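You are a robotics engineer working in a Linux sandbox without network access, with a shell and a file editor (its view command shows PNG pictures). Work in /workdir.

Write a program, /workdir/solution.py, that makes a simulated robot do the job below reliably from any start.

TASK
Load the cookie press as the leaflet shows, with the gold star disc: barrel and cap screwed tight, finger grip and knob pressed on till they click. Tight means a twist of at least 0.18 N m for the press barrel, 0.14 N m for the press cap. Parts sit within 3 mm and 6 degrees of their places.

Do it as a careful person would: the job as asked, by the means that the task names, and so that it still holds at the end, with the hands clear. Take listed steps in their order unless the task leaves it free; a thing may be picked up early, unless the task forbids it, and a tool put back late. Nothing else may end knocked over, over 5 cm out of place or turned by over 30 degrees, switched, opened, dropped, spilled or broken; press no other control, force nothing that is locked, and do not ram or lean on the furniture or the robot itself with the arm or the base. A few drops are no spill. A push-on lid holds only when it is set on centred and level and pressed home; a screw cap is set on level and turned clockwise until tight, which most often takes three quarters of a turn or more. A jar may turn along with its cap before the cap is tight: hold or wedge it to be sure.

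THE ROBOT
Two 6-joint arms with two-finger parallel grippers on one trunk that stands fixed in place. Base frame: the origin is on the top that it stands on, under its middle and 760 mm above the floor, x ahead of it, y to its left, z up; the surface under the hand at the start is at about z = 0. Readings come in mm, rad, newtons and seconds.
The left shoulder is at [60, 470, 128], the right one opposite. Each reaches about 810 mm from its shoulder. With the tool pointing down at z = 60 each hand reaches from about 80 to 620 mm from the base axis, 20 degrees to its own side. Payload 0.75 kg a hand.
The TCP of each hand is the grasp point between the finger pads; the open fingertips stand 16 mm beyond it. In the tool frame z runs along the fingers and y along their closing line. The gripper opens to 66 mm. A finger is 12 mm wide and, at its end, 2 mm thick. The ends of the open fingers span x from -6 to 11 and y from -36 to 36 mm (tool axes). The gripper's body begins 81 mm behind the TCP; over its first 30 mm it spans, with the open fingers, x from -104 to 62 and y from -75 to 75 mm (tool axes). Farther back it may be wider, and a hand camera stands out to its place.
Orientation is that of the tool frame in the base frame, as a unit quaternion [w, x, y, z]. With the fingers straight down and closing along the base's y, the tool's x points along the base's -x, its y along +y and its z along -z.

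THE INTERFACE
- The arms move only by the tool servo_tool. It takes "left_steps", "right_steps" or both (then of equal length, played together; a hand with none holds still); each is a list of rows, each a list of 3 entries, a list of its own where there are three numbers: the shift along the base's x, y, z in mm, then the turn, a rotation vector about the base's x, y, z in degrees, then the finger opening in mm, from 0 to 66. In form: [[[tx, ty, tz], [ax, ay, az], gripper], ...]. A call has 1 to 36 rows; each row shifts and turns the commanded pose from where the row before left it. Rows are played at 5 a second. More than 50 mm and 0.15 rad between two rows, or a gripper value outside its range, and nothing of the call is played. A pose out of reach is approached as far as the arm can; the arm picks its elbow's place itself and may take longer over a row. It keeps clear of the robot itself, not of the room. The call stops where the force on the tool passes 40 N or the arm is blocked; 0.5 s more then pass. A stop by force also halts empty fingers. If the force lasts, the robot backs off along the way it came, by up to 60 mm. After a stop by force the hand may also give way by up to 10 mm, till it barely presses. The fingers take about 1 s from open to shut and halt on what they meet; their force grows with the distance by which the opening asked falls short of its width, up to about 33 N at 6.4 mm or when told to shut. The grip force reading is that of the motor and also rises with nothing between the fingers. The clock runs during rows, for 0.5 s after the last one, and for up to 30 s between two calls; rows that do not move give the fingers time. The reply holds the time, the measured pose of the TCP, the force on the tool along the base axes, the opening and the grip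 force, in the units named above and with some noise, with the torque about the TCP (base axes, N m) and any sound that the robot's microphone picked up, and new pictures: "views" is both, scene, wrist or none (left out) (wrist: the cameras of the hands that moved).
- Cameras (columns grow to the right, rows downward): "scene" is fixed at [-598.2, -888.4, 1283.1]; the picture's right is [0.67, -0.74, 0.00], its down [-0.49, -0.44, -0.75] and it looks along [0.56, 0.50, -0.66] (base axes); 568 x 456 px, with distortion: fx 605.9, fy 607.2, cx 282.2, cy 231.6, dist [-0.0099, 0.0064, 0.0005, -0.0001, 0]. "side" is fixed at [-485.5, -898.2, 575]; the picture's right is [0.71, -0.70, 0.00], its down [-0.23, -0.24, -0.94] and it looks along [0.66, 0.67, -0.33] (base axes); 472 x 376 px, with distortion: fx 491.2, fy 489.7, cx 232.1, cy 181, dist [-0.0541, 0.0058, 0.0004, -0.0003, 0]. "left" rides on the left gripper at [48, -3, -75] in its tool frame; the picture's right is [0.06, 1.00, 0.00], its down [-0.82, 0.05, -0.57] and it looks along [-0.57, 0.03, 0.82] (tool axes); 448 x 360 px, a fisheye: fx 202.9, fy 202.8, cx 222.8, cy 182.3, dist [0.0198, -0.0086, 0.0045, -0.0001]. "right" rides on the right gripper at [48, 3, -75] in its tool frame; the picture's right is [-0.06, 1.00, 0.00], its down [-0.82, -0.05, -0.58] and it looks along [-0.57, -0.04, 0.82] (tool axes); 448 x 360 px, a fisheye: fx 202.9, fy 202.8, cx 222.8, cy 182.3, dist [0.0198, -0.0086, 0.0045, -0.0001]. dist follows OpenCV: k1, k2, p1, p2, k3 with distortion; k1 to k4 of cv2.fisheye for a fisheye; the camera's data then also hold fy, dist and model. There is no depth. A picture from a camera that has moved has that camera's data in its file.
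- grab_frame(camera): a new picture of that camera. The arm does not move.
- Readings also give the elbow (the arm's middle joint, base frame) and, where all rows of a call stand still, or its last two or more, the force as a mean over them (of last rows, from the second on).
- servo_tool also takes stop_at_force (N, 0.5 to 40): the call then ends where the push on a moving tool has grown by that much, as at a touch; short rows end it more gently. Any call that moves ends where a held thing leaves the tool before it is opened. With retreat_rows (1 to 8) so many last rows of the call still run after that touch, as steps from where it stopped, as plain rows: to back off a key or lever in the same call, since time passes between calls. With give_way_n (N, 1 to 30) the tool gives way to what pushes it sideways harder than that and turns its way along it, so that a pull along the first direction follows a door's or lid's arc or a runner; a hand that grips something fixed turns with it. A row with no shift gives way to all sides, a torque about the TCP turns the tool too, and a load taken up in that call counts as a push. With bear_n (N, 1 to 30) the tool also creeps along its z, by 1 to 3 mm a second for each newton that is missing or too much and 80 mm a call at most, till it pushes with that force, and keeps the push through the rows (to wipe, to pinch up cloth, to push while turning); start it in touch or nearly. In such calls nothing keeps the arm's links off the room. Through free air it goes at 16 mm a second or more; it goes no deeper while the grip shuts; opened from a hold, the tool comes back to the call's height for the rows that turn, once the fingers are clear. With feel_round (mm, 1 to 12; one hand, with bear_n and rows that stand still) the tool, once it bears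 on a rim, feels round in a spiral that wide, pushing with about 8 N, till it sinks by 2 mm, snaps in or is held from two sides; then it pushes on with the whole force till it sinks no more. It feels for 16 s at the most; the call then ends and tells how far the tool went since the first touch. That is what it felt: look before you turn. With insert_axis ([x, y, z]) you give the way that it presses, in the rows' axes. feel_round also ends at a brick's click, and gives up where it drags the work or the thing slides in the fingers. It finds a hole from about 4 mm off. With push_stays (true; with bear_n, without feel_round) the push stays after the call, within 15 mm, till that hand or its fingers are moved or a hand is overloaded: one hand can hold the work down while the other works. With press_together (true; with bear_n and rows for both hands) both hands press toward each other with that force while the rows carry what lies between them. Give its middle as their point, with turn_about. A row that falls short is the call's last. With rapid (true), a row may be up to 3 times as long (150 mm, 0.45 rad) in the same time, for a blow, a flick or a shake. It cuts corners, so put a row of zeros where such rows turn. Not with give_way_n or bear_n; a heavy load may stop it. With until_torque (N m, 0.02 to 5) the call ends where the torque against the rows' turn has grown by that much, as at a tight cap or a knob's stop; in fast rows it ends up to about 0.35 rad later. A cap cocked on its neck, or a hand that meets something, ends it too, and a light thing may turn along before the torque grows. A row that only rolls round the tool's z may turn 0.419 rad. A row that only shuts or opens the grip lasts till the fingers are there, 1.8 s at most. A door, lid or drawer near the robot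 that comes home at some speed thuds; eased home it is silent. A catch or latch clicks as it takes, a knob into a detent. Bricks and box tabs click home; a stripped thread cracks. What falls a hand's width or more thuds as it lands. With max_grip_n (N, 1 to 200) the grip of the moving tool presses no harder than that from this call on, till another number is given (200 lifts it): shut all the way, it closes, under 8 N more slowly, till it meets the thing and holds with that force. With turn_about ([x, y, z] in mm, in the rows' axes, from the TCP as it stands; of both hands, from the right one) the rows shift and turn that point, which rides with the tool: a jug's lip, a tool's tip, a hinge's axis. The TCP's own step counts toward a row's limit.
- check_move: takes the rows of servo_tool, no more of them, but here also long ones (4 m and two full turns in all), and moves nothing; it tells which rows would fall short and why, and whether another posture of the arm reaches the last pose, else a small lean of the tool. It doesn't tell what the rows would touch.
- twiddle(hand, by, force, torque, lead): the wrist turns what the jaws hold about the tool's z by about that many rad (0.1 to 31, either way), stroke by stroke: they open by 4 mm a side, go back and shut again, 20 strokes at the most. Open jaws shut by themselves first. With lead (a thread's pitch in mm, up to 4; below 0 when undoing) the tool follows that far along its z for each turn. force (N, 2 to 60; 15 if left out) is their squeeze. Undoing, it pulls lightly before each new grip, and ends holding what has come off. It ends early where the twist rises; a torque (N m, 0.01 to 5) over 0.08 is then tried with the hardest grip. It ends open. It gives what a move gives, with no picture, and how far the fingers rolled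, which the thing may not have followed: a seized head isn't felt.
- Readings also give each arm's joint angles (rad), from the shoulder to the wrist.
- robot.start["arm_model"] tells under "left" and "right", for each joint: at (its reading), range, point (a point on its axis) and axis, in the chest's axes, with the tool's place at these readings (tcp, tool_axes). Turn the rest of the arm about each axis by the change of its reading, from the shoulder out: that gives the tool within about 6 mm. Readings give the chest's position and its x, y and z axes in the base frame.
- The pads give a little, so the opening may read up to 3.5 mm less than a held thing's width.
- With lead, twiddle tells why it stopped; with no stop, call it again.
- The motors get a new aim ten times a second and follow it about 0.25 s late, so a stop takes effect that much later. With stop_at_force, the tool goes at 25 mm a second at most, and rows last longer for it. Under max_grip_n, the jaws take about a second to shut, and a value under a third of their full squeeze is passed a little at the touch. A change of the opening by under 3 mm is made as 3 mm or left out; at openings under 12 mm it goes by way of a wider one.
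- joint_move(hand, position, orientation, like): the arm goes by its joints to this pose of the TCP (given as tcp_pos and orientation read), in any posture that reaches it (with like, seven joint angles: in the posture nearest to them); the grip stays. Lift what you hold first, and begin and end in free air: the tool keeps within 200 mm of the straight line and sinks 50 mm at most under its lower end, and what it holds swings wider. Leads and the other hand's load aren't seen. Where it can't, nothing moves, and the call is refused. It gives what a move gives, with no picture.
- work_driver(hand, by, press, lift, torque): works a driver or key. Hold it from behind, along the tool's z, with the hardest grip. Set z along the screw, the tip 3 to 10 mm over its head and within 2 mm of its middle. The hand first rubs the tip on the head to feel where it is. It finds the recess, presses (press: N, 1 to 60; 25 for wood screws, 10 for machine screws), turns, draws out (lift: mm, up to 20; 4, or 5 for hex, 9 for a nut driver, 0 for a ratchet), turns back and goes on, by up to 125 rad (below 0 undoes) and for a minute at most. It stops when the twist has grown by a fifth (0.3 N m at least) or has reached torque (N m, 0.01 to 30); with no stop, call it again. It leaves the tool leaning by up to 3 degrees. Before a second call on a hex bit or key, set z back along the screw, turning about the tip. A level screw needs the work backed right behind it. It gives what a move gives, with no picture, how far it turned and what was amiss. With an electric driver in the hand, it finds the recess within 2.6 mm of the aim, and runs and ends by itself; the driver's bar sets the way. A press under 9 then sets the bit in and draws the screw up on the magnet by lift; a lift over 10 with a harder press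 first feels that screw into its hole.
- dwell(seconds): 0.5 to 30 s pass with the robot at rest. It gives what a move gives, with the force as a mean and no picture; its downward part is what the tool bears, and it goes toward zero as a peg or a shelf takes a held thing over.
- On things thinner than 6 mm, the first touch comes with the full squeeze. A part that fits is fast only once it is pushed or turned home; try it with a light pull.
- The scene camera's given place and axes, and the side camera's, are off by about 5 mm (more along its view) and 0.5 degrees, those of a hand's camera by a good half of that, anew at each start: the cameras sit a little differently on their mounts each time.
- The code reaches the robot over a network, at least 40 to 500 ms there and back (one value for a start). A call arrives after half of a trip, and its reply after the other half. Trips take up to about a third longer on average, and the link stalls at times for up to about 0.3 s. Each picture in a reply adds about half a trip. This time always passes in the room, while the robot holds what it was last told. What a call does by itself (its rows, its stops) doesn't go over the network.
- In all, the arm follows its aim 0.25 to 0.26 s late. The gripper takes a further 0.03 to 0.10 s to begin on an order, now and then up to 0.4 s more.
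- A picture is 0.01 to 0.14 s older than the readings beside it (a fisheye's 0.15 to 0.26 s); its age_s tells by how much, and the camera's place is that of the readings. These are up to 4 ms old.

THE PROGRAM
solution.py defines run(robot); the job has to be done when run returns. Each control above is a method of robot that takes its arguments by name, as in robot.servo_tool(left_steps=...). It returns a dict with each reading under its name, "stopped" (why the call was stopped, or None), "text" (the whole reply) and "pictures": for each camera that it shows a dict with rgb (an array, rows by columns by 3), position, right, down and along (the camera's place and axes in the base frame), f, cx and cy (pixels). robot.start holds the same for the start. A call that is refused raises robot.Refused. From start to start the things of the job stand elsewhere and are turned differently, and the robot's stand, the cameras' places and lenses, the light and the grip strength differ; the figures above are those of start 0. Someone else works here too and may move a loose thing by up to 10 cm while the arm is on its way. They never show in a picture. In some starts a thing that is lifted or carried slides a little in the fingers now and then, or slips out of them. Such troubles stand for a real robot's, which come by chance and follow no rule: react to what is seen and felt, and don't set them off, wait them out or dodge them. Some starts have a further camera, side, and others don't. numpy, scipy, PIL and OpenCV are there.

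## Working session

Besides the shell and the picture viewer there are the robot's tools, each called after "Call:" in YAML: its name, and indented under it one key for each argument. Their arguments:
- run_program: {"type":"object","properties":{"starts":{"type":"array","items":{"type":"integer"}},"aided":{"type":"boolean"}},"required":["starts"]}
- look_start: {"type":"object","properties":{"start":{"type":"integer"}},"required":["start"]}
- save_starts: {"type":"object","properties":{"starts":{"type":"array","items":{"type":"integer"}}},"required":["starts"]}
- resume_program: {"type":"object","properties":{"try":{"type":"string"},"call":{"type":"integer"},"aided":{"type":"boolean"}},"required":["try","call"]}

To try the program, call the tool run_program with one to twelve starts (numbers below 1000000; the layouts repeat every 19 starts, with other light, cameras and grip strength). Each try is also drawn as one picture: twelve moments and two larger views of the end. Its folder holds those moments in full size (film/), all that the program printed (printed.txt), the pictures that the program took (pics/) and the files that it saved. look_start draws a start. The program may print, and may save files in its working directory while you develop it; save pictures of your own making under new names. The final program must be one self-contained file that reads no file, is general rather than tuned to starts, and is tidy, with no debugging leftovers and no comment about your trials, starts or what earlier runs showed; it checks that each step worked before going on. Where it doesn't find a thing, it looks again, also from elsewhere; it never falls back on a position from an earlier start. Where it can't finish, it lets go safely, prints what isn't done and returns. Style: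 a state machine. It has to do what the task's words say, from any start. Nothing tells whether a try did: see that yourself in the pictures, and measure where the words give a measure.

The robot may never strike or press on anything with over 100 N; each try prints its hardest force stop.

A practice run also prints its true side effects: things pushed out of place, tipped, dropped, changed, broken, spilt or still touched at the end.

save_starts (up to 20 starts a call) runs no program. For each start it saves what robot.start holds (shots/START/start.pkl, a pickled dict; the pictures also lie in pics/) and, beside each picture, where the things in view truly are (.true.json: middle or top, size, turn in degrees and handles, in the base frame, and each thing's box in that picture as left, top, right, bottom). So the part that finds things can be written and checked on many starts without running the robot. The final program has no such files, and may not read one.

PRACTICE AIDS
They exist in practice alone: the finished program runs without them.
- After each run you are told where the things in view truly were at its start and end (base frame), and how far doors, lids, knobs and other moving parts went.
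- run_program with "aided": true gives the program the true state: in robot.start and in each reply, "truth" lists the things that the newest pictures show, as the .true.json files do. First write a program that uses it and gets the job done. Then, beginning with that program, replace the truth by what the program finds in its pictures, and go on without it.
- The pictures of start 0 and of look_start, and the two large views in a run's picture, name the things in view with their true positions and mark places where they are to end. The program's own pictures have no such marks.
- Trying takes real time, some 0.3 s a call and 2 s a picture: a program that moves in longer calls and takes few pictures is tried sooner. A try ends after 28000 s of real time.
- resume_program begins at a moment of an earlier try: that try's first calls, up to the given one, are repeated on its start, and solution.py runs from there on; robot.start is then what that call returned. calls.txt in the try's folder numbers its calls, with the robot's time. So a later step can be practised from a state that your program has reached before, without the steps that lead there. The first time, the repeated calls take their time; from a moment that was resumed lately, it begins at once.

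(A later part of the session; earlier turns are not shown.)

```bash
cd /workdir; cat src/d_arm.py src/e_world.py
```

```text
# ---------------------------------------------------------------- arms

class Arm:
    """One arm: its kinematics with the errors that the pictures reveal, and its soft, sticky joints."""
    JOINTS = [0, 1, 3, 4, 5, 6]
    STIFFNESS = np.array([70.0, 240.0, 280.0, 65.0, 70.0, 10.0])           # N m / rad
    SLACK = np.array([2.2, 9.5, 4.5, 2.2, 2.2, 2.0]) / 1000                 # half of each joint's dead band
    FINEST_STEP = np.array([0.5, 1.5, 1.5, 1.0, 1.0, 4.0]) / 1000
    TURN_COST = np.array([0, 12, 8, 0, 0, 0])
    DRIFT = np.r_[[0.5] * 3, [0.1 * DEG] * 3]                               # what the error model leaves out

    def __init__(self, link, side, belief):
        self.link, self.side, self.belief = link, side, belief
        start = link.reading
        model, chest = start["arm_model"][side], np.asarray(start["chest position"], float)
        self.rest = np.array(model["at"])[self.JOINTS]
        self.limits = np.array(model["range"])[self.JOINTS]
        self.points = np.array(model["point"])[self.JOINTS] + chest
        self.axes = unit(np.array(model["axis"])[self.JOINTS])
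        self.tool = pose(model["tcp"] + chest, squared_up(np.array(model["tool_axes"]).T))
        self.shoulder = self.points[1]
        camera = start["pictures"][side]
        camera_axes = squared_up(np.array([camera["right"], camera["down"], camera["along"]]).T)
        self.mount = inverse(self.read_pose()) @ pose(camera["position"], camera_axes)
        self.joint_error = belief.add([2.3 * DEG] * 6)
        self.sag = belief.add([0.001, 0.002, 0.003, 0.004, 0.007, 0.001])
        self.base_error = belief.add([4, 4, 4, 0.4 * DEG, 0.4 * DEG, 0])
        self.drift = belief.add(self.DRIFT)
        self.mount_error = belief.add([3.0] * 3 + [0.35 * DEG] * 3)
        self.angles = self.read_angles()
        self.aim = self.solve(pose(self.reading("tcp_pos"), tool_axes(0)), self.angles, self.chain)
        self.way, self.droop = np.zeros(6), self.aim - self.angles
        self.opening = 66.0
        self.held = None

    # -- readings

    def reading(self, name):
        return self.link.reading[f"{self.side}_{name}"]

    @property
    def width(self):
        return self.reading("gripper_width")

    @property
    def push(self):
        """The upward force on the tool, the joints' friction included."""
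        return self.reading("ft_force")[2]

    @property
    def twist(self):
        """The torque against a clockwise turn of the tool."""
        return self.reading("wrist_torque")[2]

    def read_pose(self):
        return pose(self.reading("tcp_pos"), Rotation.from_quat(np.roll(self.reading("orientation"), -1)).as_matrix())

    def read_angles(self):
        """The joint readings, sharpened by the steadier reading of the tool."""
        angles = np.array(self.reading("joint angles"))[self.JOINTS]
        trust = np.r_[[1 / 0.1] * 3, [1 / 0.0007] * 3]
        rows = np.vstack([self.jacobian(angles) * trust[:, None], np.eye(6) / 0.0008])
        misfit = np.r_[difference(self.read_pose(), self.chain(angles)[0]) * trust, np.zeros(6)]
        return angles + np.linalg.lstsq(rows, misfit, rcond=None)[0]

    def update(self):
        angles = self.read_angles()
        gone = abs(angles - self.angles) @ [1, 1, 1, 0.5, 0.5, 0.2]
        self.belief.fade(self.drift, np.exp(-gone / 0.8), self.DRIFT)
        self.angles = angles

    # -- kinematics

    def chain(self, angles):
        """Pose of the tool, and place and axis of each joint, as the robot itself reckons them."""
        frame, points, axes = np.eye(4), [], []
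        for point, axis, angle in zip(self.points, self.axes, angles - self.rest):
            points.append(apply(frame, point))
            axes.append(frame[:3, :3] @ axis)
            frame = frame @ turned_about(point, axis * angle)
        return frame @ self.tool, np.array(points), np.array(axes)

    def jacobian(self, angles):
        tool, points, axes = self.chain(angles)
        return np.vstack([np.cross(axes, tool[:3, 3] - points).T, axes.T])

    def weight_torques(self, angles):
        tool, points, axes = self.chain(angles)
        masses = [(points[1:3].mean(0), 1), (points[[2, 4]].mean(0), 2), (apply(tool, [-10, 0, -130]), 5)]
        return sum(np.sum(np.cross(place - points, -0.0078 * UP) * axes, 1) * (np.arange(6) <= last)
                   for place, last in masses)

    def true_chain(self, angles):
        mean = self.belief.mean
        tool, points, axes = self.chain(angles + mean[self.joint_error] + mean[self.sag] * self.weight_torques(angles))
        base = pose(self.shoulder) @ offset(mean[self.base_error]) @ pose(-self.shoulder)
        return base @ tool @ offset(mean[self.drift]), apply(base, points), axes @ base[:3, :3].T

    @property
    def pose(self):
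        return self.true_chain(self.angles)[0]

    def sensitivity(self):
        """How the tool moves with each unknown of the belief."""
        tool, points, axes = self.true_chain(self.angles)
        result = np.zeros((6, len(self.belief.mean)))
        result[:, self.joint_error] = np.vstack([np.cross(points, axes).T, axes.T])
        result[:, self.sag] = result[:, self.joint_error] * self.weight_torques(self.angles)
        result[:, self.base_error] = twists(self.shoulder)
        result[:, self.drift] = twists(tool[:3, 3], tool[:3, :3])
        return result

    @property
    def camera_in_tool(self):
        return self.mount @ offset(self.belief.mean[self.mount_error])

    @property
    def camera(self):
        return self.pose @ self.camera_in_tool

    def camera_sensitivity(self):
        camera, result = self.camera, self.sensitivity()
        result[:, self.mount_error] = twists(camera[:3, 3], camera[:3, :3])
        return result

    def solve(self, goal, angles, chain=None):
        """Joint readings that bring the tool to the goal, or None."""
        for _ in range(25):
            tool, points, axes = (chain or self.true_chain)(angles)
            error = difference(goal, tool)
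            if abs(error[:3]).max() < 0.02 and abs(error[3:]).max() < 1e-4:
                return angles
            step = np.linalg.solve(np.vstack([np.cross(axes, tool[:3, 3] - points).T, axes.T]), error)
            angles = angles + step / max(1, abs(step).max() / 0.5)
        return None

    def posture(self, goal):
        """A comfortable posture for the goal, off the joints' ends and the wrist's singularity, or None."""
        wrist = apply(goal, [0, 0, -200]) - self.shoulder
        if np.linalg.norm(wrist) > 615:
            return None
        swing = wrapped(heading(wrist) - heading(self.points[4] - self.shoulder)) * np.sign(self.axes[0, 2])
        seed = np.array([self.rest[0] + swing, 0.1, 1.5, 0.0, 1.2, 0.0])
        tool, _, axes = self.chain(seed)
        seed[5] = difference(goal, tool)[3:] @ axes[5]
        angles = self.solve(goal, seed)
        if angles is None:
            return None
        angles[5] = wrapped(angles[5])
        inside = np.all(angles > self.limits[:, 0] + 0.12) and np.all(angles < self.limits[:, 1] - 0.12)
        return angles if inside and angles[2] > 0.4 and angles[4] > 0.25 and abs(angles[3]) < 1.4 else None

    def spheres(self, angles, width):
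        """Spheres that stand for the hand and the forearm."""
        tool, points, _ = self.true_chain(angles)
        hand = hand_spheres(width)
        forearm = np.linspace(points[4], points[2], 8)[1:]
        return np.vstack([np.c_[apply(tool, hand[:, :3]), hand[:, 3]], np.c_[forearm, np.full(len(forearm), 38)]])

    # -- motion

    def play(self, aims, rests=1, **options):
        """Run the joints' aim through the given values. Returns why the robot stopped, if it did."""
        rows = []
        for aim in aims:
            step = difference(self.chain(aim)[0], self.chain(self.aim)[0])
            pieces = int(max(np.linalg.norm(step[:3]) / 48, np.linalg.norm(step[3:]) / 0.145)) + 1
            rows += [[(step[:3] / pieces).tolist(), (step[3:] / pieces / DEG).tolist(), self.opening]] * pieces
            self.aim = aim
        rows += [[[0, 0, 0], [0, 0, 0], self.opening]] * rests
        for first in range(0, len(rows), 36):
            stopped = self.link.servo(**{f"{self.side}_steps": rows[first:first + 36]}, **options)
            if stopped:
                self.aim, self.way = self.angles + self.droop, np.zeros(6)
                return stopped
        return None

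    def follow(self, path, **options):
        """Take the joints through a path of readings, crossing a joint's dead band where it turns round."""
        reached, aims = self.angles, []
        for angles in path:
            self.way = np.where(abs(angles - reached) > self.FINEST_STEP, np.sign(angles - reached), self.way)
            reached = np.where(self.way * (angles - reached) > 0, angles, reached)
            aims.append(reached + self.droop + self.way * self.SLACK)
        return self.play(aims, **options)

    def line(self, start, end, shares):
        """Joint readings along a straight line of the TCP, the tool turning as the joints have it."""
        first, last = (self.true_chain(angles)[0][:3, 3] for angles in (start, end))
        for share in shares:
            between = start + share * (end - start)
            exact = self.solve(pose(first + share * (last - first), self.true_chain(between)[0][:3, :3]), between)
            yield between if exact is None else exact

    def glide(self, goal, speed=150.0):
        """Go straight to the goal, easing in and out."""
        way = difference(goal, self.pose)
        end = self.solve(goal, self.angles) if np.linalg.norm(way[3:]) < 0.5 else self.posture(goal)
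        if end is None:
            raise Trouble(f"the {self.side} hand can't reach its goal")
        count = int(1.5 * max(5 * np.linalg.norm(way[:3]) / speed, abs(end - self.angles).max() / 0.13)) + 2
        stopped = self.follow(list(self.line(self.angles, end, (1 - np.cos(np.pi * np.arange(1, count + 1) / count)) / 2)))
        if stopped:
            raise Trouble(f"the {self.side} arm was stopped: {stopped}")
        self.weigh()

    def weigh(self):
        """Note how far the joints hang behind their aim in free air."""
        self.droop = self.aim - self.way * self.SLACK - self.angles

    def creep(self, goal, point):
        """A small step toward the goal that is exact sideways at a point of the tool.

        The shoulder and the elbow have wide dead bands, so they turn round only where that pays.
        """
        tool, points, axes = self.true_chain(self.angles)
        weight = 1 / np.array([0.15, 0.15, 0.4, 0.4 * DEG, 0.4 * DEG, 1.0 * DEG])
        rows = np.vstack([np.cross(axes, apply(tool, point) - points).T, axes.T]) * weight[:, None]
        error = difference(goal @ pose(point), tool @ pose(point)) * [0.8, 0.8, 1, 1, 1, 1]
        rows, wanted = np.vstack([rows, np.eye(6) / 0.02]), np.r_[error * weight, np.zeros(6)]
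        steps = [np.linalg.lstsq(rows * [1, shoulder, elbow, 1, 1, 1], wanted, rcond=None)[0].round(6)
                 for shoulder in (0, 1) for elbow in (0, 1)]
        step = min(steps, key=lambda step: np.sum((rows @ step - wanted) ** 2) + (step * self.way < 0) @ self.TURN_COST)
        way = np.where(step == 0, self.way, np.sign(step))
        aim = self.aim + step + (way - self.way) * self.SLACK * [0.5, 1, 1, 0.5, 0.5, 0.5]
        self.way = way
        return self.play([aim])

    def lean_on(self, goals, point, force):
        """Go through the goals while a point of the tool pushes straight down with so many newtons."""
        aims, reached = [], self.angles
        for goal in goals:
            angles = self.solve(goal, reached)
            if angles is None:
                raise Trouble(f"the {self.side} hand can't reach its goal")
            tool, points, axes = self.true_chain(angles)
            bend = np.cross(axes, apply(tool, point) - points) @ (-UP * force / 1000) / self.STIFFNESS
            wanted = angles + bend - (aims[-1] if aims else self.aim) + self.droop + self.way * self.SLACK
            self.way = np.where(abs(wanted) > self.FINEST_STEP, np.sign(wanted), self.way)
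            aims.append(angles + bend + self.droop + self.way * self.SLACK)
            reached = angles
        return self.play(aims)

    def miss(self, goal, point):
        return apply(goal, point) - apply(self.pose, point)

    def grip(self, opening, force=None):
        self.opening = float(opening)
        self.play([], rests=3, **({} if force is None else {"max_grip_n": force}))


class Link:
    """The robot's controls; keeps the newest readings and the sounds heard."""

    def __init__(self, robot):
        self.robot, self.reading, self.arms, self.heard = robot, robot.start, [], ""

    def servo(self, **arguments):
        self.reading = self.robot.servo_tool(**arguments)
        self.heard += " " + str(self.reading.get("heard", ""))
        for arm in self.arms:
            arm.update()
        return self.reading["stopped"]

    def picture(self, side):
        return Picture(self.robot.grab_frame(camera=side)["pictures"][side])


# ---------------------------------------------------------------- things and where they are

# Colours as ranges of lightness, redness and yellowness over the board's own.
COPPER = ((-1.2, 0.19, -0.45), (0.6, 0.5, -0.14))
GOLD = ((-0.9, -0.08, 0.23), (0.8, 0.2, 0.5))
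SILVER = ((-0.5, -0.3, -0.16), (0.9, -0.06, -0.04))
STEEL = ((-1.5, -0.3, -0.1), (-0.1, -0.1, 0.02))
PALE = ((-0.5, -0.1, 0.08), (0.7, 0.05, 0.19))
WHITE = ((0.0, -0.22, -0.02), (0.7, -0.11, 0.06))
BLACK = ((-2.0, -0.15, -0.16), (-1.05, 0.02, 0.02))
SLATE = ((-1.5, -0.22, -0.1), (-0.6, -0.08, 0.02))


def rings(*circles):
    return np.vstack([np.c_[arc((0, 0), radius, 0, 330 * DEG, 12), np.full(12, height)] for radius, height in circles])


def bars(apart, height):
    return np.array([(x, y, height) for x in (-40, -30, -20, 20, 30, 40) for y in (-apart, apart)], float)


class Patch:
    """Where on a part its colour shows, and where round it it doesn't."""
    SOFTNESS = np.array([0.15, 0.025, 0.025])

    def __init__(self, colour, inside, outside, lonely=1.0):
        self.low, self.high = np.array(colour)
        self.inside, self.outside, self.lonely = inside, outside, lonely

    def likeness(self, colours):
        beyond = (colours - np.clip(colours, self.low, self.high)) / self.SOFTNESS
        return np.exp(-0.5 * np.square(beyond).sum(-1)).astype(np.float32)


def spread(sideways, upward, lean, twist=0.0):
    return np.array([sideways, sideways, upward, lean * DEG, lean * DEG, twist * DEG])


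class Thing:
    """A rigid thing whose pose is estimated relative to its carrier: the room, a hand or another thing."""

    def __init__(self, belief, name, shape, contrast, patch=None, rest=BOARD_TOP):
        self.belief, self.name, self.shape, self.patch, self.rest = belief, name, shape, patch, rest
        self.contrast = np.array(contrast)
        self.block = belief.add(np.zeros(6))
        self.carrier, self.base = None, None

    @property
    def known(self):
        return self.base is not None

    def put(self, where, sigma, carrier=None):
        """Start the estimate afresh; sigma is along the thing's own axes."""
        self.base = where if carrier is None else inverse(carrier.pose) @ where
        self.carrier = carrier
        self.belief.fade(self.block, 0.0, sigma)

    def base_for(self, where):
        relative = where if self.carrier is None else inverse(self.carrier.pose) @ where
        return relative @ inverse(offset(self.belief.mean[self.block]))

    def loosen(self, sigma):
        self.belief.loosen(self.block, sigma)

    @property
    def relative(self):
        return self.base @ offset(self.belief.mean[self.block])

    @property
    def pose(self):
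        return self.relative if self.carrier is None else self.carrier.pose @ self.relative

    @property
    def place(self):
        return self.pose[:3, 3]

    def sensitivity(self):
        result = np.zeros((6, len(self.belief.mean))) if self.carrier is None else self.carrier.sensitivity()
        where = self.pose
        result[:, self.block] = twists(where[:3, 3], where[:3, :3] @ turn(-self.belief.mean[self.block][3:]))
        return result


class Match:
    """The edges that a picture shows near one outline, as a measurement of its pose from the camera."""
    EDGE_NOISE = 0.7

    def __init__(self, picture, camera, outline, sensitivity, cov, contrast, widest, reach):
        points, eye = outline[:, :3], camera[:3, 3]
        to_camera = inverse(camera)
        pixels = picture.project(apply(to_camera, points))
        along = unit(picture.project(apply(to_camera, points + 0.1 * outline[:, 3:6])) - pixels)
        normals = along[:, ::-1] * [1, -1]
        middle = points.mean(0)
        self.sensitivity = np.linalg.solve(twists(middle), sensitivity)
        scale = picture.focal[0] / np.linalg.norm(points - eye, axis=1)

        def planes(moved):
            at = pixels + normals * moved[:, None]
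            plane = unit(np.cross(picture.rays(at + along), picture.rays(at))) @ camera[:3, :3].T * scale[:, None]
            return np.c_[plane, np.cross(points - middle, plane)], np.sum(plane * (points - eye), 1)

        rows = planes(np.zeros(len(points)))[0]
        doubt = np.sqrt(np.sum(rows @ (self.sensitivity @ cov @ self.sensitivity.T) * rows, 1))
        doubt = 3 * np.percentile(doubt, 80)
        slide, self.reach = min(widest, doubt), float(np.clip(doubt, 1.5, reach))
        moved, strength = picture.find_edges(pixels, normals, slide if slide > self.reach else 0, self.reach, contrast)
        self.rows, self.misfit = planes(moved)
        self.strength, self.clarity = np.tanh(strength / 0.2), outline[:, 9]
        size = np.linalg.norm(points - middle, axis=1).mean()
        sight = unit(middle - eye)
        pixel = 1 / np.median(scale)
        self.floor = np.diag([(0.05 + 0.2 * pixel) ** 2] * 3 + [(0.25 * pixel / size) ** 2] * 3)
        self.floor[:3, :3] += np.outer(sight, sight) * (0.2 * pixel / size * np.linalg.norm(middle - eye)) ** 2

    def residual(self, step):
        return self.misfit + self.rows @ (self.sensitivity @ step)

    def evidence(self, step, scale):
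        """Information matrix and gradient over the belief, with stray edges weighted down."""
        weights = self.strength * np.sqrt(self.clarity) / (1 + (self.residual(step) / scale) ** 2) / self.EDGE_NOISE ** 2
        information = self.rows.T @ (self.rows * weights[:, None])
        damping = self.sensitivity.T @ np.linalg.inv(np.eye(6) + information @ self.floor)
        return damping @ information @ self.sensitivity, damping @ (self.rows.T @ (weights * self.misfit))

    def agreement(self, step):
        return np.average((self.strength > 0.3) & (abs(self.residual(step)) < 0.9), weights=self.clarity)


class World:
    """The board and the parts, and the looks that keep track of them."""
    FEWEST_POINTS = 10
    PASSES = ((18, 4), (4, 3), (0, 2), (0, 1.5))       # how far an outline may slide, and each point snap, in pixels

    def __init__(self, link, belief):
        self.link, self.belief = link, belief
        self.board = Thing(belief, "board", BOARD, (1, 1, 1), rest=0.0)
        self.foot = Thing(belief, "foot", FOOT, (0.6, 2, 1.5), Patch(COPPER, rings((26, 22)), rings((42, 8), (9, 8))))
        self.star = Thing(belief, "star disc", DISC, (0.5, 1, 2), Patch(GOLD, rings((19, 2)), rings((31, 0))), 20.0)
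        self.clover = Thing(belief, "other disc", DISC, (0.5, 2, 1), Patch(SILVER, rings((19, 2)), rings((31, 0))), 20.0)
        self.barrel = Thing(belief, "barrel", BARREL, (1, 2, 1.5), Patch(STEEL, rings((18, 115)), rings((31, 115)), 0.5))
        self.dough = Thing(belief, "dough", DOUGH, (1, 1.5, 2.5),
                           Patch(PALE, rings((13, 78), (10, 15)), rings((29, 76), (29, 2))))
        self.plunger = Thing(belief, "plunger", PLUNGER, (1, 2, 1), Patch(WHITE, rings((16, 8)), rings((30, 4))))
        self.cap = Thing(belief, "cap", CAP, (0.6, 2, 1.5), Patch(COPPER, rings((23, 15), (13, 16)), rings((38, 8))))
        self.grip = Thing(belief, "finger grip", GRIP, (1, 1, 0.5), Patch(BLACK, bars(4, 9), bars(19, 5)))
        self.knob = Thing(belief, "knob", KNOB, (1, 1, 0.5), Patch(SLATE, rings((11, 23)), rings((24, 23))))
        self.parts = [self.foot, self.star, self.clover, self.barrel, self.dough, self.plunger, self.cap, self.grip,
                      self.knob]

    def hidden(self, points, arm, owner=None, normals=0.0):
        """Which points a part or the other arm hides from this arm's camera."""
        eye = arm.camera[:3, 3]
        result = np.zeros(len(points), bool)
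        for part in self.parts:
            if not part.known:
                continue
            to_part, shape = inverse(part.pose), part.shape
            starts = apply(to_part, points + (0.3 * normals if part is owner else 0))
            rays = unit(apply(to_part, eye) - starts)
            middle, size = UP * shape.height / 2, np.hypot(shape.radius, shape.height / 2)
            nearest = np.sum((middle - starts) * rays, 1)
            close = np.linalg.norm(starts + rays * nearest[:, None] - middle, axis=1) < size
            steps = np.maximum(nearest[close, None] + np.arange(-size, size, 1.0), 1.0)
            result[close] |= shape.contains(starts[close, None] + rays[close, None] * steps[..., None]).any(1)
        for other in self.link.arms:
            if other is not arm:
                spheres = other.spheres(other.angles, other.width)
                rays, length = unit(points - eye), np.linalg.norm(points - eye, axis=1)
                depth = np.clip(rays @ (spheres[:, :3] - eye).T, 0, length[:, None] - 3)
                gap = np.linalg.norm(eye + rays[:, None] * depth[..., None] - spheres[:, :3], axis=2)
                result |= (gap < spheres[:, 3] + 1).any(1)
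        return result

    def outline(self, thing, picture, arm):
        """The stretches of a thing's outline that the picture should show, in the base frame."""
        where, camera = thing.pose, arm.camera
        eye = apply(inverse(where), camera[:3, 3])
        distance = np.linalg.norm(eye - UP * thing.shape.height / 2)
        rows = placed(where, thing.shape.outline(eye, 10.0 if thing is self.board else np.clip(distance / 60, 1.5, 4)))
        rows = rows[picture.shows(picture.project(apply(inverse(camera), rows[:, :3])))]
        return rows[~self.hidden(rows[:, :3], arm, thing, rows[:, 6:9])]

    def support(self, part, where, picture, arm, slide=3):
        """How much of the part's outline the picture shows if it is there."""
        base, part.base = part.base, part.base_for(where)
        outline = self.outline(part, picture, arm)
        part.base = base
        if len(outline) < 2 * self.FEWEST_POINTS:
            return 0.0
        pixels, ahead = (picture.project(apply(inverse(arm.camera), outline[:, :3] + step * outline[:, 3:6]))
                         for step in (0, 0.1))
        strength = picture.find_edges(pixels, unit(ahead - pixels)[:, ::-1] * [1, -1], slide, 1.2, part.contrast)[1]
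        return np.average(np.tanh(strength / 0.15), weights=outline[:, 9] ** 2)

    def track_slide(self, picture, arm):
        """Follow a held part that has slid down between the fingers."""
        part = arm.held
        picture.mask_fingers(arm.camera_in_tool, arm.width)
        left = apply(part.pose, UP * part.shape.height)[2] - apply(arm.pose, FINGERTIP)[:, 2].min()
        places = [shifted(part.pose, -UP * slide) for slide in np.arange(0, max(left, 0) + 3, 1.5)]
        support = [self.support(part, where, picture, arm, 2) for where in places]
        if max(support) > support[0] + 0.12:
            part.put(places[np.argmax(support)], spread(1.5, 1.5, 3, 3 * isinstance(part.shape, Prism)), arm)

    def matches(self, picture, arm, things, cov, widest, reach):
        picture.mask_fingers(arm.camera_in_tool, arm.width)
        camera, own = arm.camera, arm.camera_sensitivity()
        result = {}
        for thing in things:
            outline = self.outline(thing, picture, arm)
            if len(outline) >= self.FEWEST_POINTS:
                result[thing] = Match(picture, camera, outline, thing.sensitivity() - own, cov, thing.contrast,
                                      widest, reach)
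        for side in (-1, 1) if arm.held is None and arm.width > 25 else ():
            outline = placed(arm.pose, finger_outline(side, arm.width))
            result[side] = Match(picture, camera, outline, arm.sensitivity() - own, cov, [0.6, 0, 0], widest, reach)
        return result

    def fit(self, picture, arm, things, passes, start=None):
        """Iterated Kalman update. Returns the new covariance and how well each outline agrees."""
        belief = self.belief
        prior = belief.mean.copy()
        belief.mean = prior if start is None else start
        for widest, reach in passes:
            matches = self.matches(picture, arm, things, belief.cov, widest, reach)
            step, gain = np.zeros(len(prior)), np.eye(len(prior))
            for scale in (4.0, 2.0, 1.0, 0.5, 0.35, 0.35):
                terms = [match.evidence(step, scale * match.reach) for match in matches.values()]
                if terms:
                    information, gradient = map(sum, zip(*terms))
                    gain = np.linalg.inv(np.eye(len(prior)) + belief.cov @ information)
                    step = gain @ (prior - belief.mean - belief.cov @ gradient)
            belief.mean = belief.mean + step
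        cov = gain @ belief.cov
        return (cov + cov.T) / 2, {thing: match.agreement(step) for thing, match in matches.items()}

    def absorb(self, picture, arm):
        """Learn from a picture, leaving out what isn't where it should be. Returns the agreement of each thing."""
        if arm.held is not None:
            self.track_slide(picture, arm)
        things = [thing for thing in [self.board] + self.parts if thing.known]
        prior = self.belief.mean.copy()
        cov, agreement = self.fit(picture, arm, things, self.PASSES)
        doubtful = [part for part in self.parts if agreement.get(part, 1.0) < 0.45]
        if doubtful:
            self.belief.mean = prior
            cov, again = self.fit(picture, arm, [thing for thing in things if thing not in doubtful], self.PASSES)
            agreement.update(again)
        self.belief.cov = cov
        for part in doubtful:
            if part.carrier is None or part is arm.held:
                sigma = spread(6, 0, 0, 8 * isinstance(part.shape, Prism)) if part.carrier is None else spread(3, 4, 5)
                agreement[part] = self.refit(picture, arm, part, sigma, agreement[part])
        return agreement

    def refit(self, picture, arm, part, sigma, agreement):
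        """Try whether a part fits clearly better a little way off. Returns its agreement."""
        belief = self.belief
        before = belief.mean.copy(), belief.cov.copy()
        part.loosen(sigma)
        belief.cov, again = self.fit(picture, arm, [part], self.PASSES)
        if again.get(part, 0.0) > max(0.5, agreement + 0.15):
            return again[part]
        belief.mean, belief.cov = before
        return agreement
```

```bash
cd /workdir; cat src/f_search.py src/g_plan.py
```

```text
# ---------------------------------------------------------------- finding things

def search_board(picture, arm):
    """Rough pose of the board: the rectangle whose inside is richer in colour than its outside."""
    cell, half = 5.0, 60
    xs, ys = np.arange(-100, 600, cell), np.arange(-550, 600, cell)
    plane = np.stack(np.broadcast_arrays(xs[:, None], ys, BOARD_TOP), -1)
    pixels = picture.project(apply(inverse(arm.camera), plane))
    richness = picture.sample(pixels) @ np.float32([0.15, 2.5, 1.0])
    seen = picture.shows(pixels).astype(np.float32)
    around = cv2.GaussianBlur(richness * seen, (0, 0), 8) / (cv2.GaussianBlur(seen, (0, 0), 8) + 1e-3)
    contrast = np.tanh((richness - around) / 0.06) * seen
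    grid = np.stack(np.meshgrid(*[np.arange(-half, half + 1) * cell] * 2, indexing="ij"), -1)
    best = (-np.inf, None)
    for yaw in np.arange(0, 180, 3) * DEG:
        depth = (BOARD_HALF - abs(grid @ turn(UP * yaw)[:2, :2])).min(-1)
        kernel = (depth / 14 * np.exp(-0.5 * (depth / 14) ** 2)).astype(np.float32)
        score = cv2.filter2D(contrast, -1, kernel, borderType=cv2.BORDER_CONSTANT)
        row, column = np.unravel_index(score.argmax(), score.shape)
        if score.max() > best[0]:
            best = (score.max(), pose([xs[row], ys[column], 0], turn(UP * yaw)))
    return best[1]


def align_roughly(world, picture, arm):
    """The draw from the belief that lays all known outlines best on the picture's edges."""
    belief, camera = world.belief, arm.camera
    outline = np.vstack([world.outline(thing, picture, arm)[::3] for thing in [world.board] + world.parts if thing.known])
    points, to_camera = outline[:, :3], inverse(camera)
    along = unit(picture.project(apply(to_camera, points + outline[:, 3:6])) - picture.project(apply(to_camera, points)))
    sensitivity = arm.camera_sensitivity() - world.board.sensitivity()
    best, random = np.zeros(len(belief.mean)), np.random.default_rng(0)
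    for scale, blur in ((1.1, 3.0), (0.35, 2.5), (0.12, 1.5)):
        smooth = cv2.GaussianBlur(picture.colour * np.float32([0.5, 2, 1.5]), (0, 0), blur)
        across, down = cv2.Sobel(smooth, -1, 1, 0) / 8, cv2.Sobel(smooth, -1, 0, 1) / 8
        draws = best + scale * random.multivariate_normal(0 * best, belief.cov, 5000, method="eigh", check_valid="ignore")
        motions = (draws @ sensitivity.T)[:, None]
        pixels = picture.project(apply(to_camera, points - motions[..., :3] - np.cross(motions[..., 3:], points)))
        slope = picture.sample(pixels, across) * along[:, 1:] - picture.sample(pixels, down) * along[:, :1]
        best = draws[np.argmax(np.sum(np.tanh(np.linalg.norm(slope, axis=-1) * blur / 0.1) * picture.shows(pixels), 1))]
    return belief.mean + best


def anchor(world, picture, arm):
    """Tie an arm's first picture to the board. Returns whether the board's edges confirm it."""
    belief, board = world.belief, world.board
    before = belief.mean.copy(), belief.cov.copy(), board.base
    belief.cov, _ = world.fit(picture, arm, [], ((26, 5), (6, 4), (0, 3), (0, 1.5)))
    picture.mask_fingers(arm.camera_in_tool, arm.width)
    if board.known:
        start, passes = align_roughly(world, picture, arm), ((8, 4), (0, 3), (0, 2), (0, 1.5))
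    else:
        board.put(search_board(picture, arm), spread(40, 0, 0, 8))
        start, passes = None, [(0, reach) for reach in (12, 9, 6, 4, 3, 2, 1.5)]
    belief.cov, agreement = world.fit(picture, arm, [thing for thing in [board] + world.parts if thing.known], passes, start)
    if agreement.get(board, 0) < 0.55:
        belief.mean, belief.cov, board.base = before
        return False
    return True


class Search:
    """Looks all over the board for upright parts in one picture."""

    def __init__(self, world, picture, arm):
        self.world, self.picture, self.arm = world, picture, arm
        self.to_camera = inverse(arm.camera)
        steps = [np.arange(-half - 20, half + 20, 4.0) for half in BOARD_HALF]
        self.spots = apply(world.board.pose, np.stack(np.meshgrid(*steps, [0.0]), -1).reshape(-1, 3))
        pixels = self.pixels(self.spots + UP * BOARD_TOP)
        shown = picture.shows(pixels)
        self.colours = picture.colour - (np.median(picture.sample(pixels[shown]), 0) if shown.any() else 0)

    def pixels(self, points):
        return self.picture.project(apply(self.to_camera, points))

    def colour_score(self, likeness, part, places, axes):
        means = []
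        for probes in (part.patch.inside, part.patch.outside):
            pixels = self.pixels(places[:, None] + probes @ axes.T)
            shown = self.picture.shows(pixels)
            means.append((self.picture.sample(pixels, likeness) * shown).sum(1) / np.maximum(shown.sum(1), 0.9 * len(probes)))
        return means[0] * (1 - part.patch.lonely * means[1])

    def candidates(self, part):
        likeness = part.patch.likeness(self.colours)
        places = self.spots + UP * part.rest
        places = places[self.picture.sample(self.pixels(places + UP * part.patch.inside[0, 2]),
                                            cv2.dilate(likeness, np.ones((31, 31)))) > 0.5]
        if not len(places):
            return
        headings = [turn(UP * yaw) for yaw in (np.arange(0, 180, 6) * DEG if isinstance(part.shape, Prism) else [0.0])]
        scores = np.array([self.colour_score(likeness, part, places, axes) for axes in headings])
        for _ in range(6):
            if scores.max() < 0.3:
                return
            near = np.linalg.norm(places - places[scores.max(0).argmax()], axis=1) < 15
            best = scores * near > scores.max() - 0.06
            place = places[best.nonzero()[1]].mean(0)
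            where = pose(place, headings[np.argmax((scores * best).sum(1))])
            yield scores.max() * self.world.support(part, where, self.picture, self.arm), where
            scores[:, np.linalg.norm(places - place, axis=1) < 25] = 0

    def spot(self, part, where):
        return unit(apply(self.to_camera @ where, UP * part.patch.inside[0, 2]))

    def find(self, wanted):
        """Give each wanted part the best place that no other part explains. Returns those found."""
        offers = [(score, part, where) for part in wanted for score, where in self.candidates(part) if score > 0.4]
        taken = [(part, part.pose) for part in self.world.parts if part.known and part not in wanted]
        found = []
        for _, part, where in sorted(offers, key=lambda offer: -offer[0]):
            size = 20 / np.linalg.norm(apply(self.to_camera, where[:3, 3]))
            if part not in found and all(np.linalg.norm(self.spot(part, where) - self.spot(*other)) > size for other in taken):
                part.put(where, spread(5, 0.1, 0.05, 5 * isinstance(part.shape, Prism)))
                taken.append((part, where))
                found.append(part)
        return found


# ---------------------------------------------------------------- planning

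Stop = namedtuple("Stop", "angles place room")


def hand_at(place, yaw, lean=0.0):
    """The pose of a tool that pinches at this place."""
    return pose(place, tool_axes(yaw, lean)) @ pose(-PINCH)


class Planner:
    """Chooses poses and ways that keep a hand clear of the parts and over the board."""
    ROOM = 20.0

    def __init__(self, world):
        self.world = world

    def clearance(self, arm, spheres, ignored=()):
        """The least gap between the spheres and the parts that stand about or the other arm."""
        gaps = [100.0]
        for part in self.world.parts:
            if part.known and part is not arm.held and part not in ignored:
                local = apply(inverse(part.pose), spheres[:, :3])
                radius, bottom, top = part.shape.hull.T[:, :, None]
                across = np.maximum(np.hypot(local[:, 0], local[:, 1]) - radius, 0)
                along = np.maximum(np.maximum(bottom - local[:, 2], local[:, 2] - top), 0)
                gaps.append((np.hypot(across, along) - spheres[:, 3]).min())
        for other in self.world.link.arms:
            if other is not arm:
                theirs = other.spheres(other.angles, other.width)
                apart = np.linalg.norm(spheres[:, None, :3] - theirs[:, :3], axis=2)
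                gaps.append((apart - spheres[:, 3:] - theirs[:, 3]).min() - 15)
        return min(gaps)

    def overhang(self, goal):
        """How far the hand stands out over the board's edge, where other things may stand."""
        spheres = hand_spheres(66)
        local = apply(inverse(self.world.board.pose) @ goal, spheres[:, :3])
        return ((abs(local[:, :2]) - BOARD_HALF).max(1) + spheres[:, 3]).max()

    def cost(self, arm, goal, rise, ignored, roll):
        """How awkward it is to come straight down on the goal from so much higher."""
        total = (max(self.overhang(goal) - 15, 0) / 15) ** 2
        for height in (0, rise):
            angles = arm.posture(shifted(goal, UP * height))
            if angles is None:
                return np.inf
            spheres = arm.spheres(angles, 66)
            gap = min(self.clearance(arm, spheres, ignored), (spheres[10:, 2] - spheres[10:, 3]).min() - BOARD_TOP)
            total += (np.inf if gap < 2 else (max(22 - gap, 0) / 5) ** 2) + (max(0.9 - angles[2], 0) / 0.2) ** 2
        return total + 0.3 * (angles[5] - roll) ** 2 + 2 * angles[3] ** 2

    def side_cost(self, arm, goal):
        """How awkward it is to reach in from the side, under the other hand."""
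        angles = arm.posture(goal)
        if angles is None:
            return np.inf
        gap = self.clearance(arm, arm.spheres(angles, 40), self.world.parts)
        return (max(12 - gap, 0) / 4) ** 2 + (max(0.8 - angles[4], 0) / 0.2) ** 2 + (max(self.overhang(goal) - 15, 0) / 15) ** 2

    def best_pose(self, arm, place, lean, rise, yaws, ignored, roll=0.0):
        """The cost and the pose of the best way to pinch at a place."""
        goals = [hand_at(place, yaw, lean) for yaw in yaws]
        costs = [self.cost(arm, goal, rise, ignored, roll) for goal in goals]
        return min(costs), goals[np.argmin(costs)]

    def room(self, arm, angles):
        """The clearance of the arm and its load in a posture."""
        spheres = arm.spheres(angles, arm.width)
        if arm.held is not None:
            rim = rings((arm.held.shape.radius, 0), (arm.held.shape.radius / 2, 0))
            spheres = np.vstack([spheres, np.c_[apply(arm.true_chain(angles)[0] @ arm.held.relative, rim),
                                                np.full(len(rim), 2.0)]])
        return self.clearance(arm, spheres)

    def passable(self, arm, start, end):
        """Whether the straight way between two stops is free; near a cramped stop less room will do."""
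        length = np.linalg.norm(end.place - start.place)
        shares = np.linspace(0, 1, int(length / 12 + abs(end.angles - start.angles).max() / 0.15) + 3)[1:-1]
        needed = np.minimum(start.room + 0.2 * length * shares, end.room + 0.2 * length * (1 - shares)) - 3
        return all(self.room(arm, angles) >= min(need, self.ROOM)
                   for angles, need in zip(arm.line(start.angles, end.angles, shares), needed))

    def stops(self, arm, goal):
        """The start, the goal, and free places above and around both."""
        start = arm.pose
        poses = [shifted(end, UP * rise) for end in (start, goal) for rise in range(25, 260, 25)]
        poses += [shifted(end, by) for end, other in ((start, goal), (goal, start))
                  for by in rings((85, 0), (85, other[2, 3] - end[2, 3]))]
        farthest = max(self.overhang(start), self.overhang(goal), 15) + 1
        postures = [arm.angles, arm.posture(goal)] + [arm.posture(p) for p in poses if self.overhang(p) < farthest]
        if postures[1] is None:
            raise Trouble(f"the {arm.side} hand can't reach its goal")
        stops = [Stop(angles, arm.true_chain(angles)[0][:3, 3], self.room(arm, angles))
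                 for angles in postures if angles is not None]
        return stops[:2] + [stop for stop in stops[2:] if stop.room > self.ROOM]

    def route(self, arm, goal, longest_leg):
        """Poses along the shortest free way to the goal."""
        stops = self.stops(arm, goal)
        places = np.array([stop.place for stop in stops])
        apart = np.linalg.norm(places[:, None] - places, axis=2)
        queue, reached = [(0.0, 0.0, [0])], set()
        while queue:
            _, length, way = heappop(queue)
            if way[-1] in reached or (len(way) > 1 and not self.passable(arm, stops[way[-2]], stops[way[-1]])):
                continue
            if way[-1] == 1:
                legs = [(stops[a].angles, stops[b].angles, np.linspace(0, 1, int(apart[a, b] / longest_leg) + 2)[1:])
                        for a, b in zip(way, way[1:])]
                return [arm.true_chain(angles)[0] for leg in legs for angles in arm.line(*leg)]
            reached.add(way[-1])
            for stop, leg in enumerate(apart[way[-1]] + 30):
                heappush(queue, (length + leg + apart[stop, 1], length + leg, way + [stop]))
        raise Trouble(f"the {arm.side} hand finds no free way")
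```

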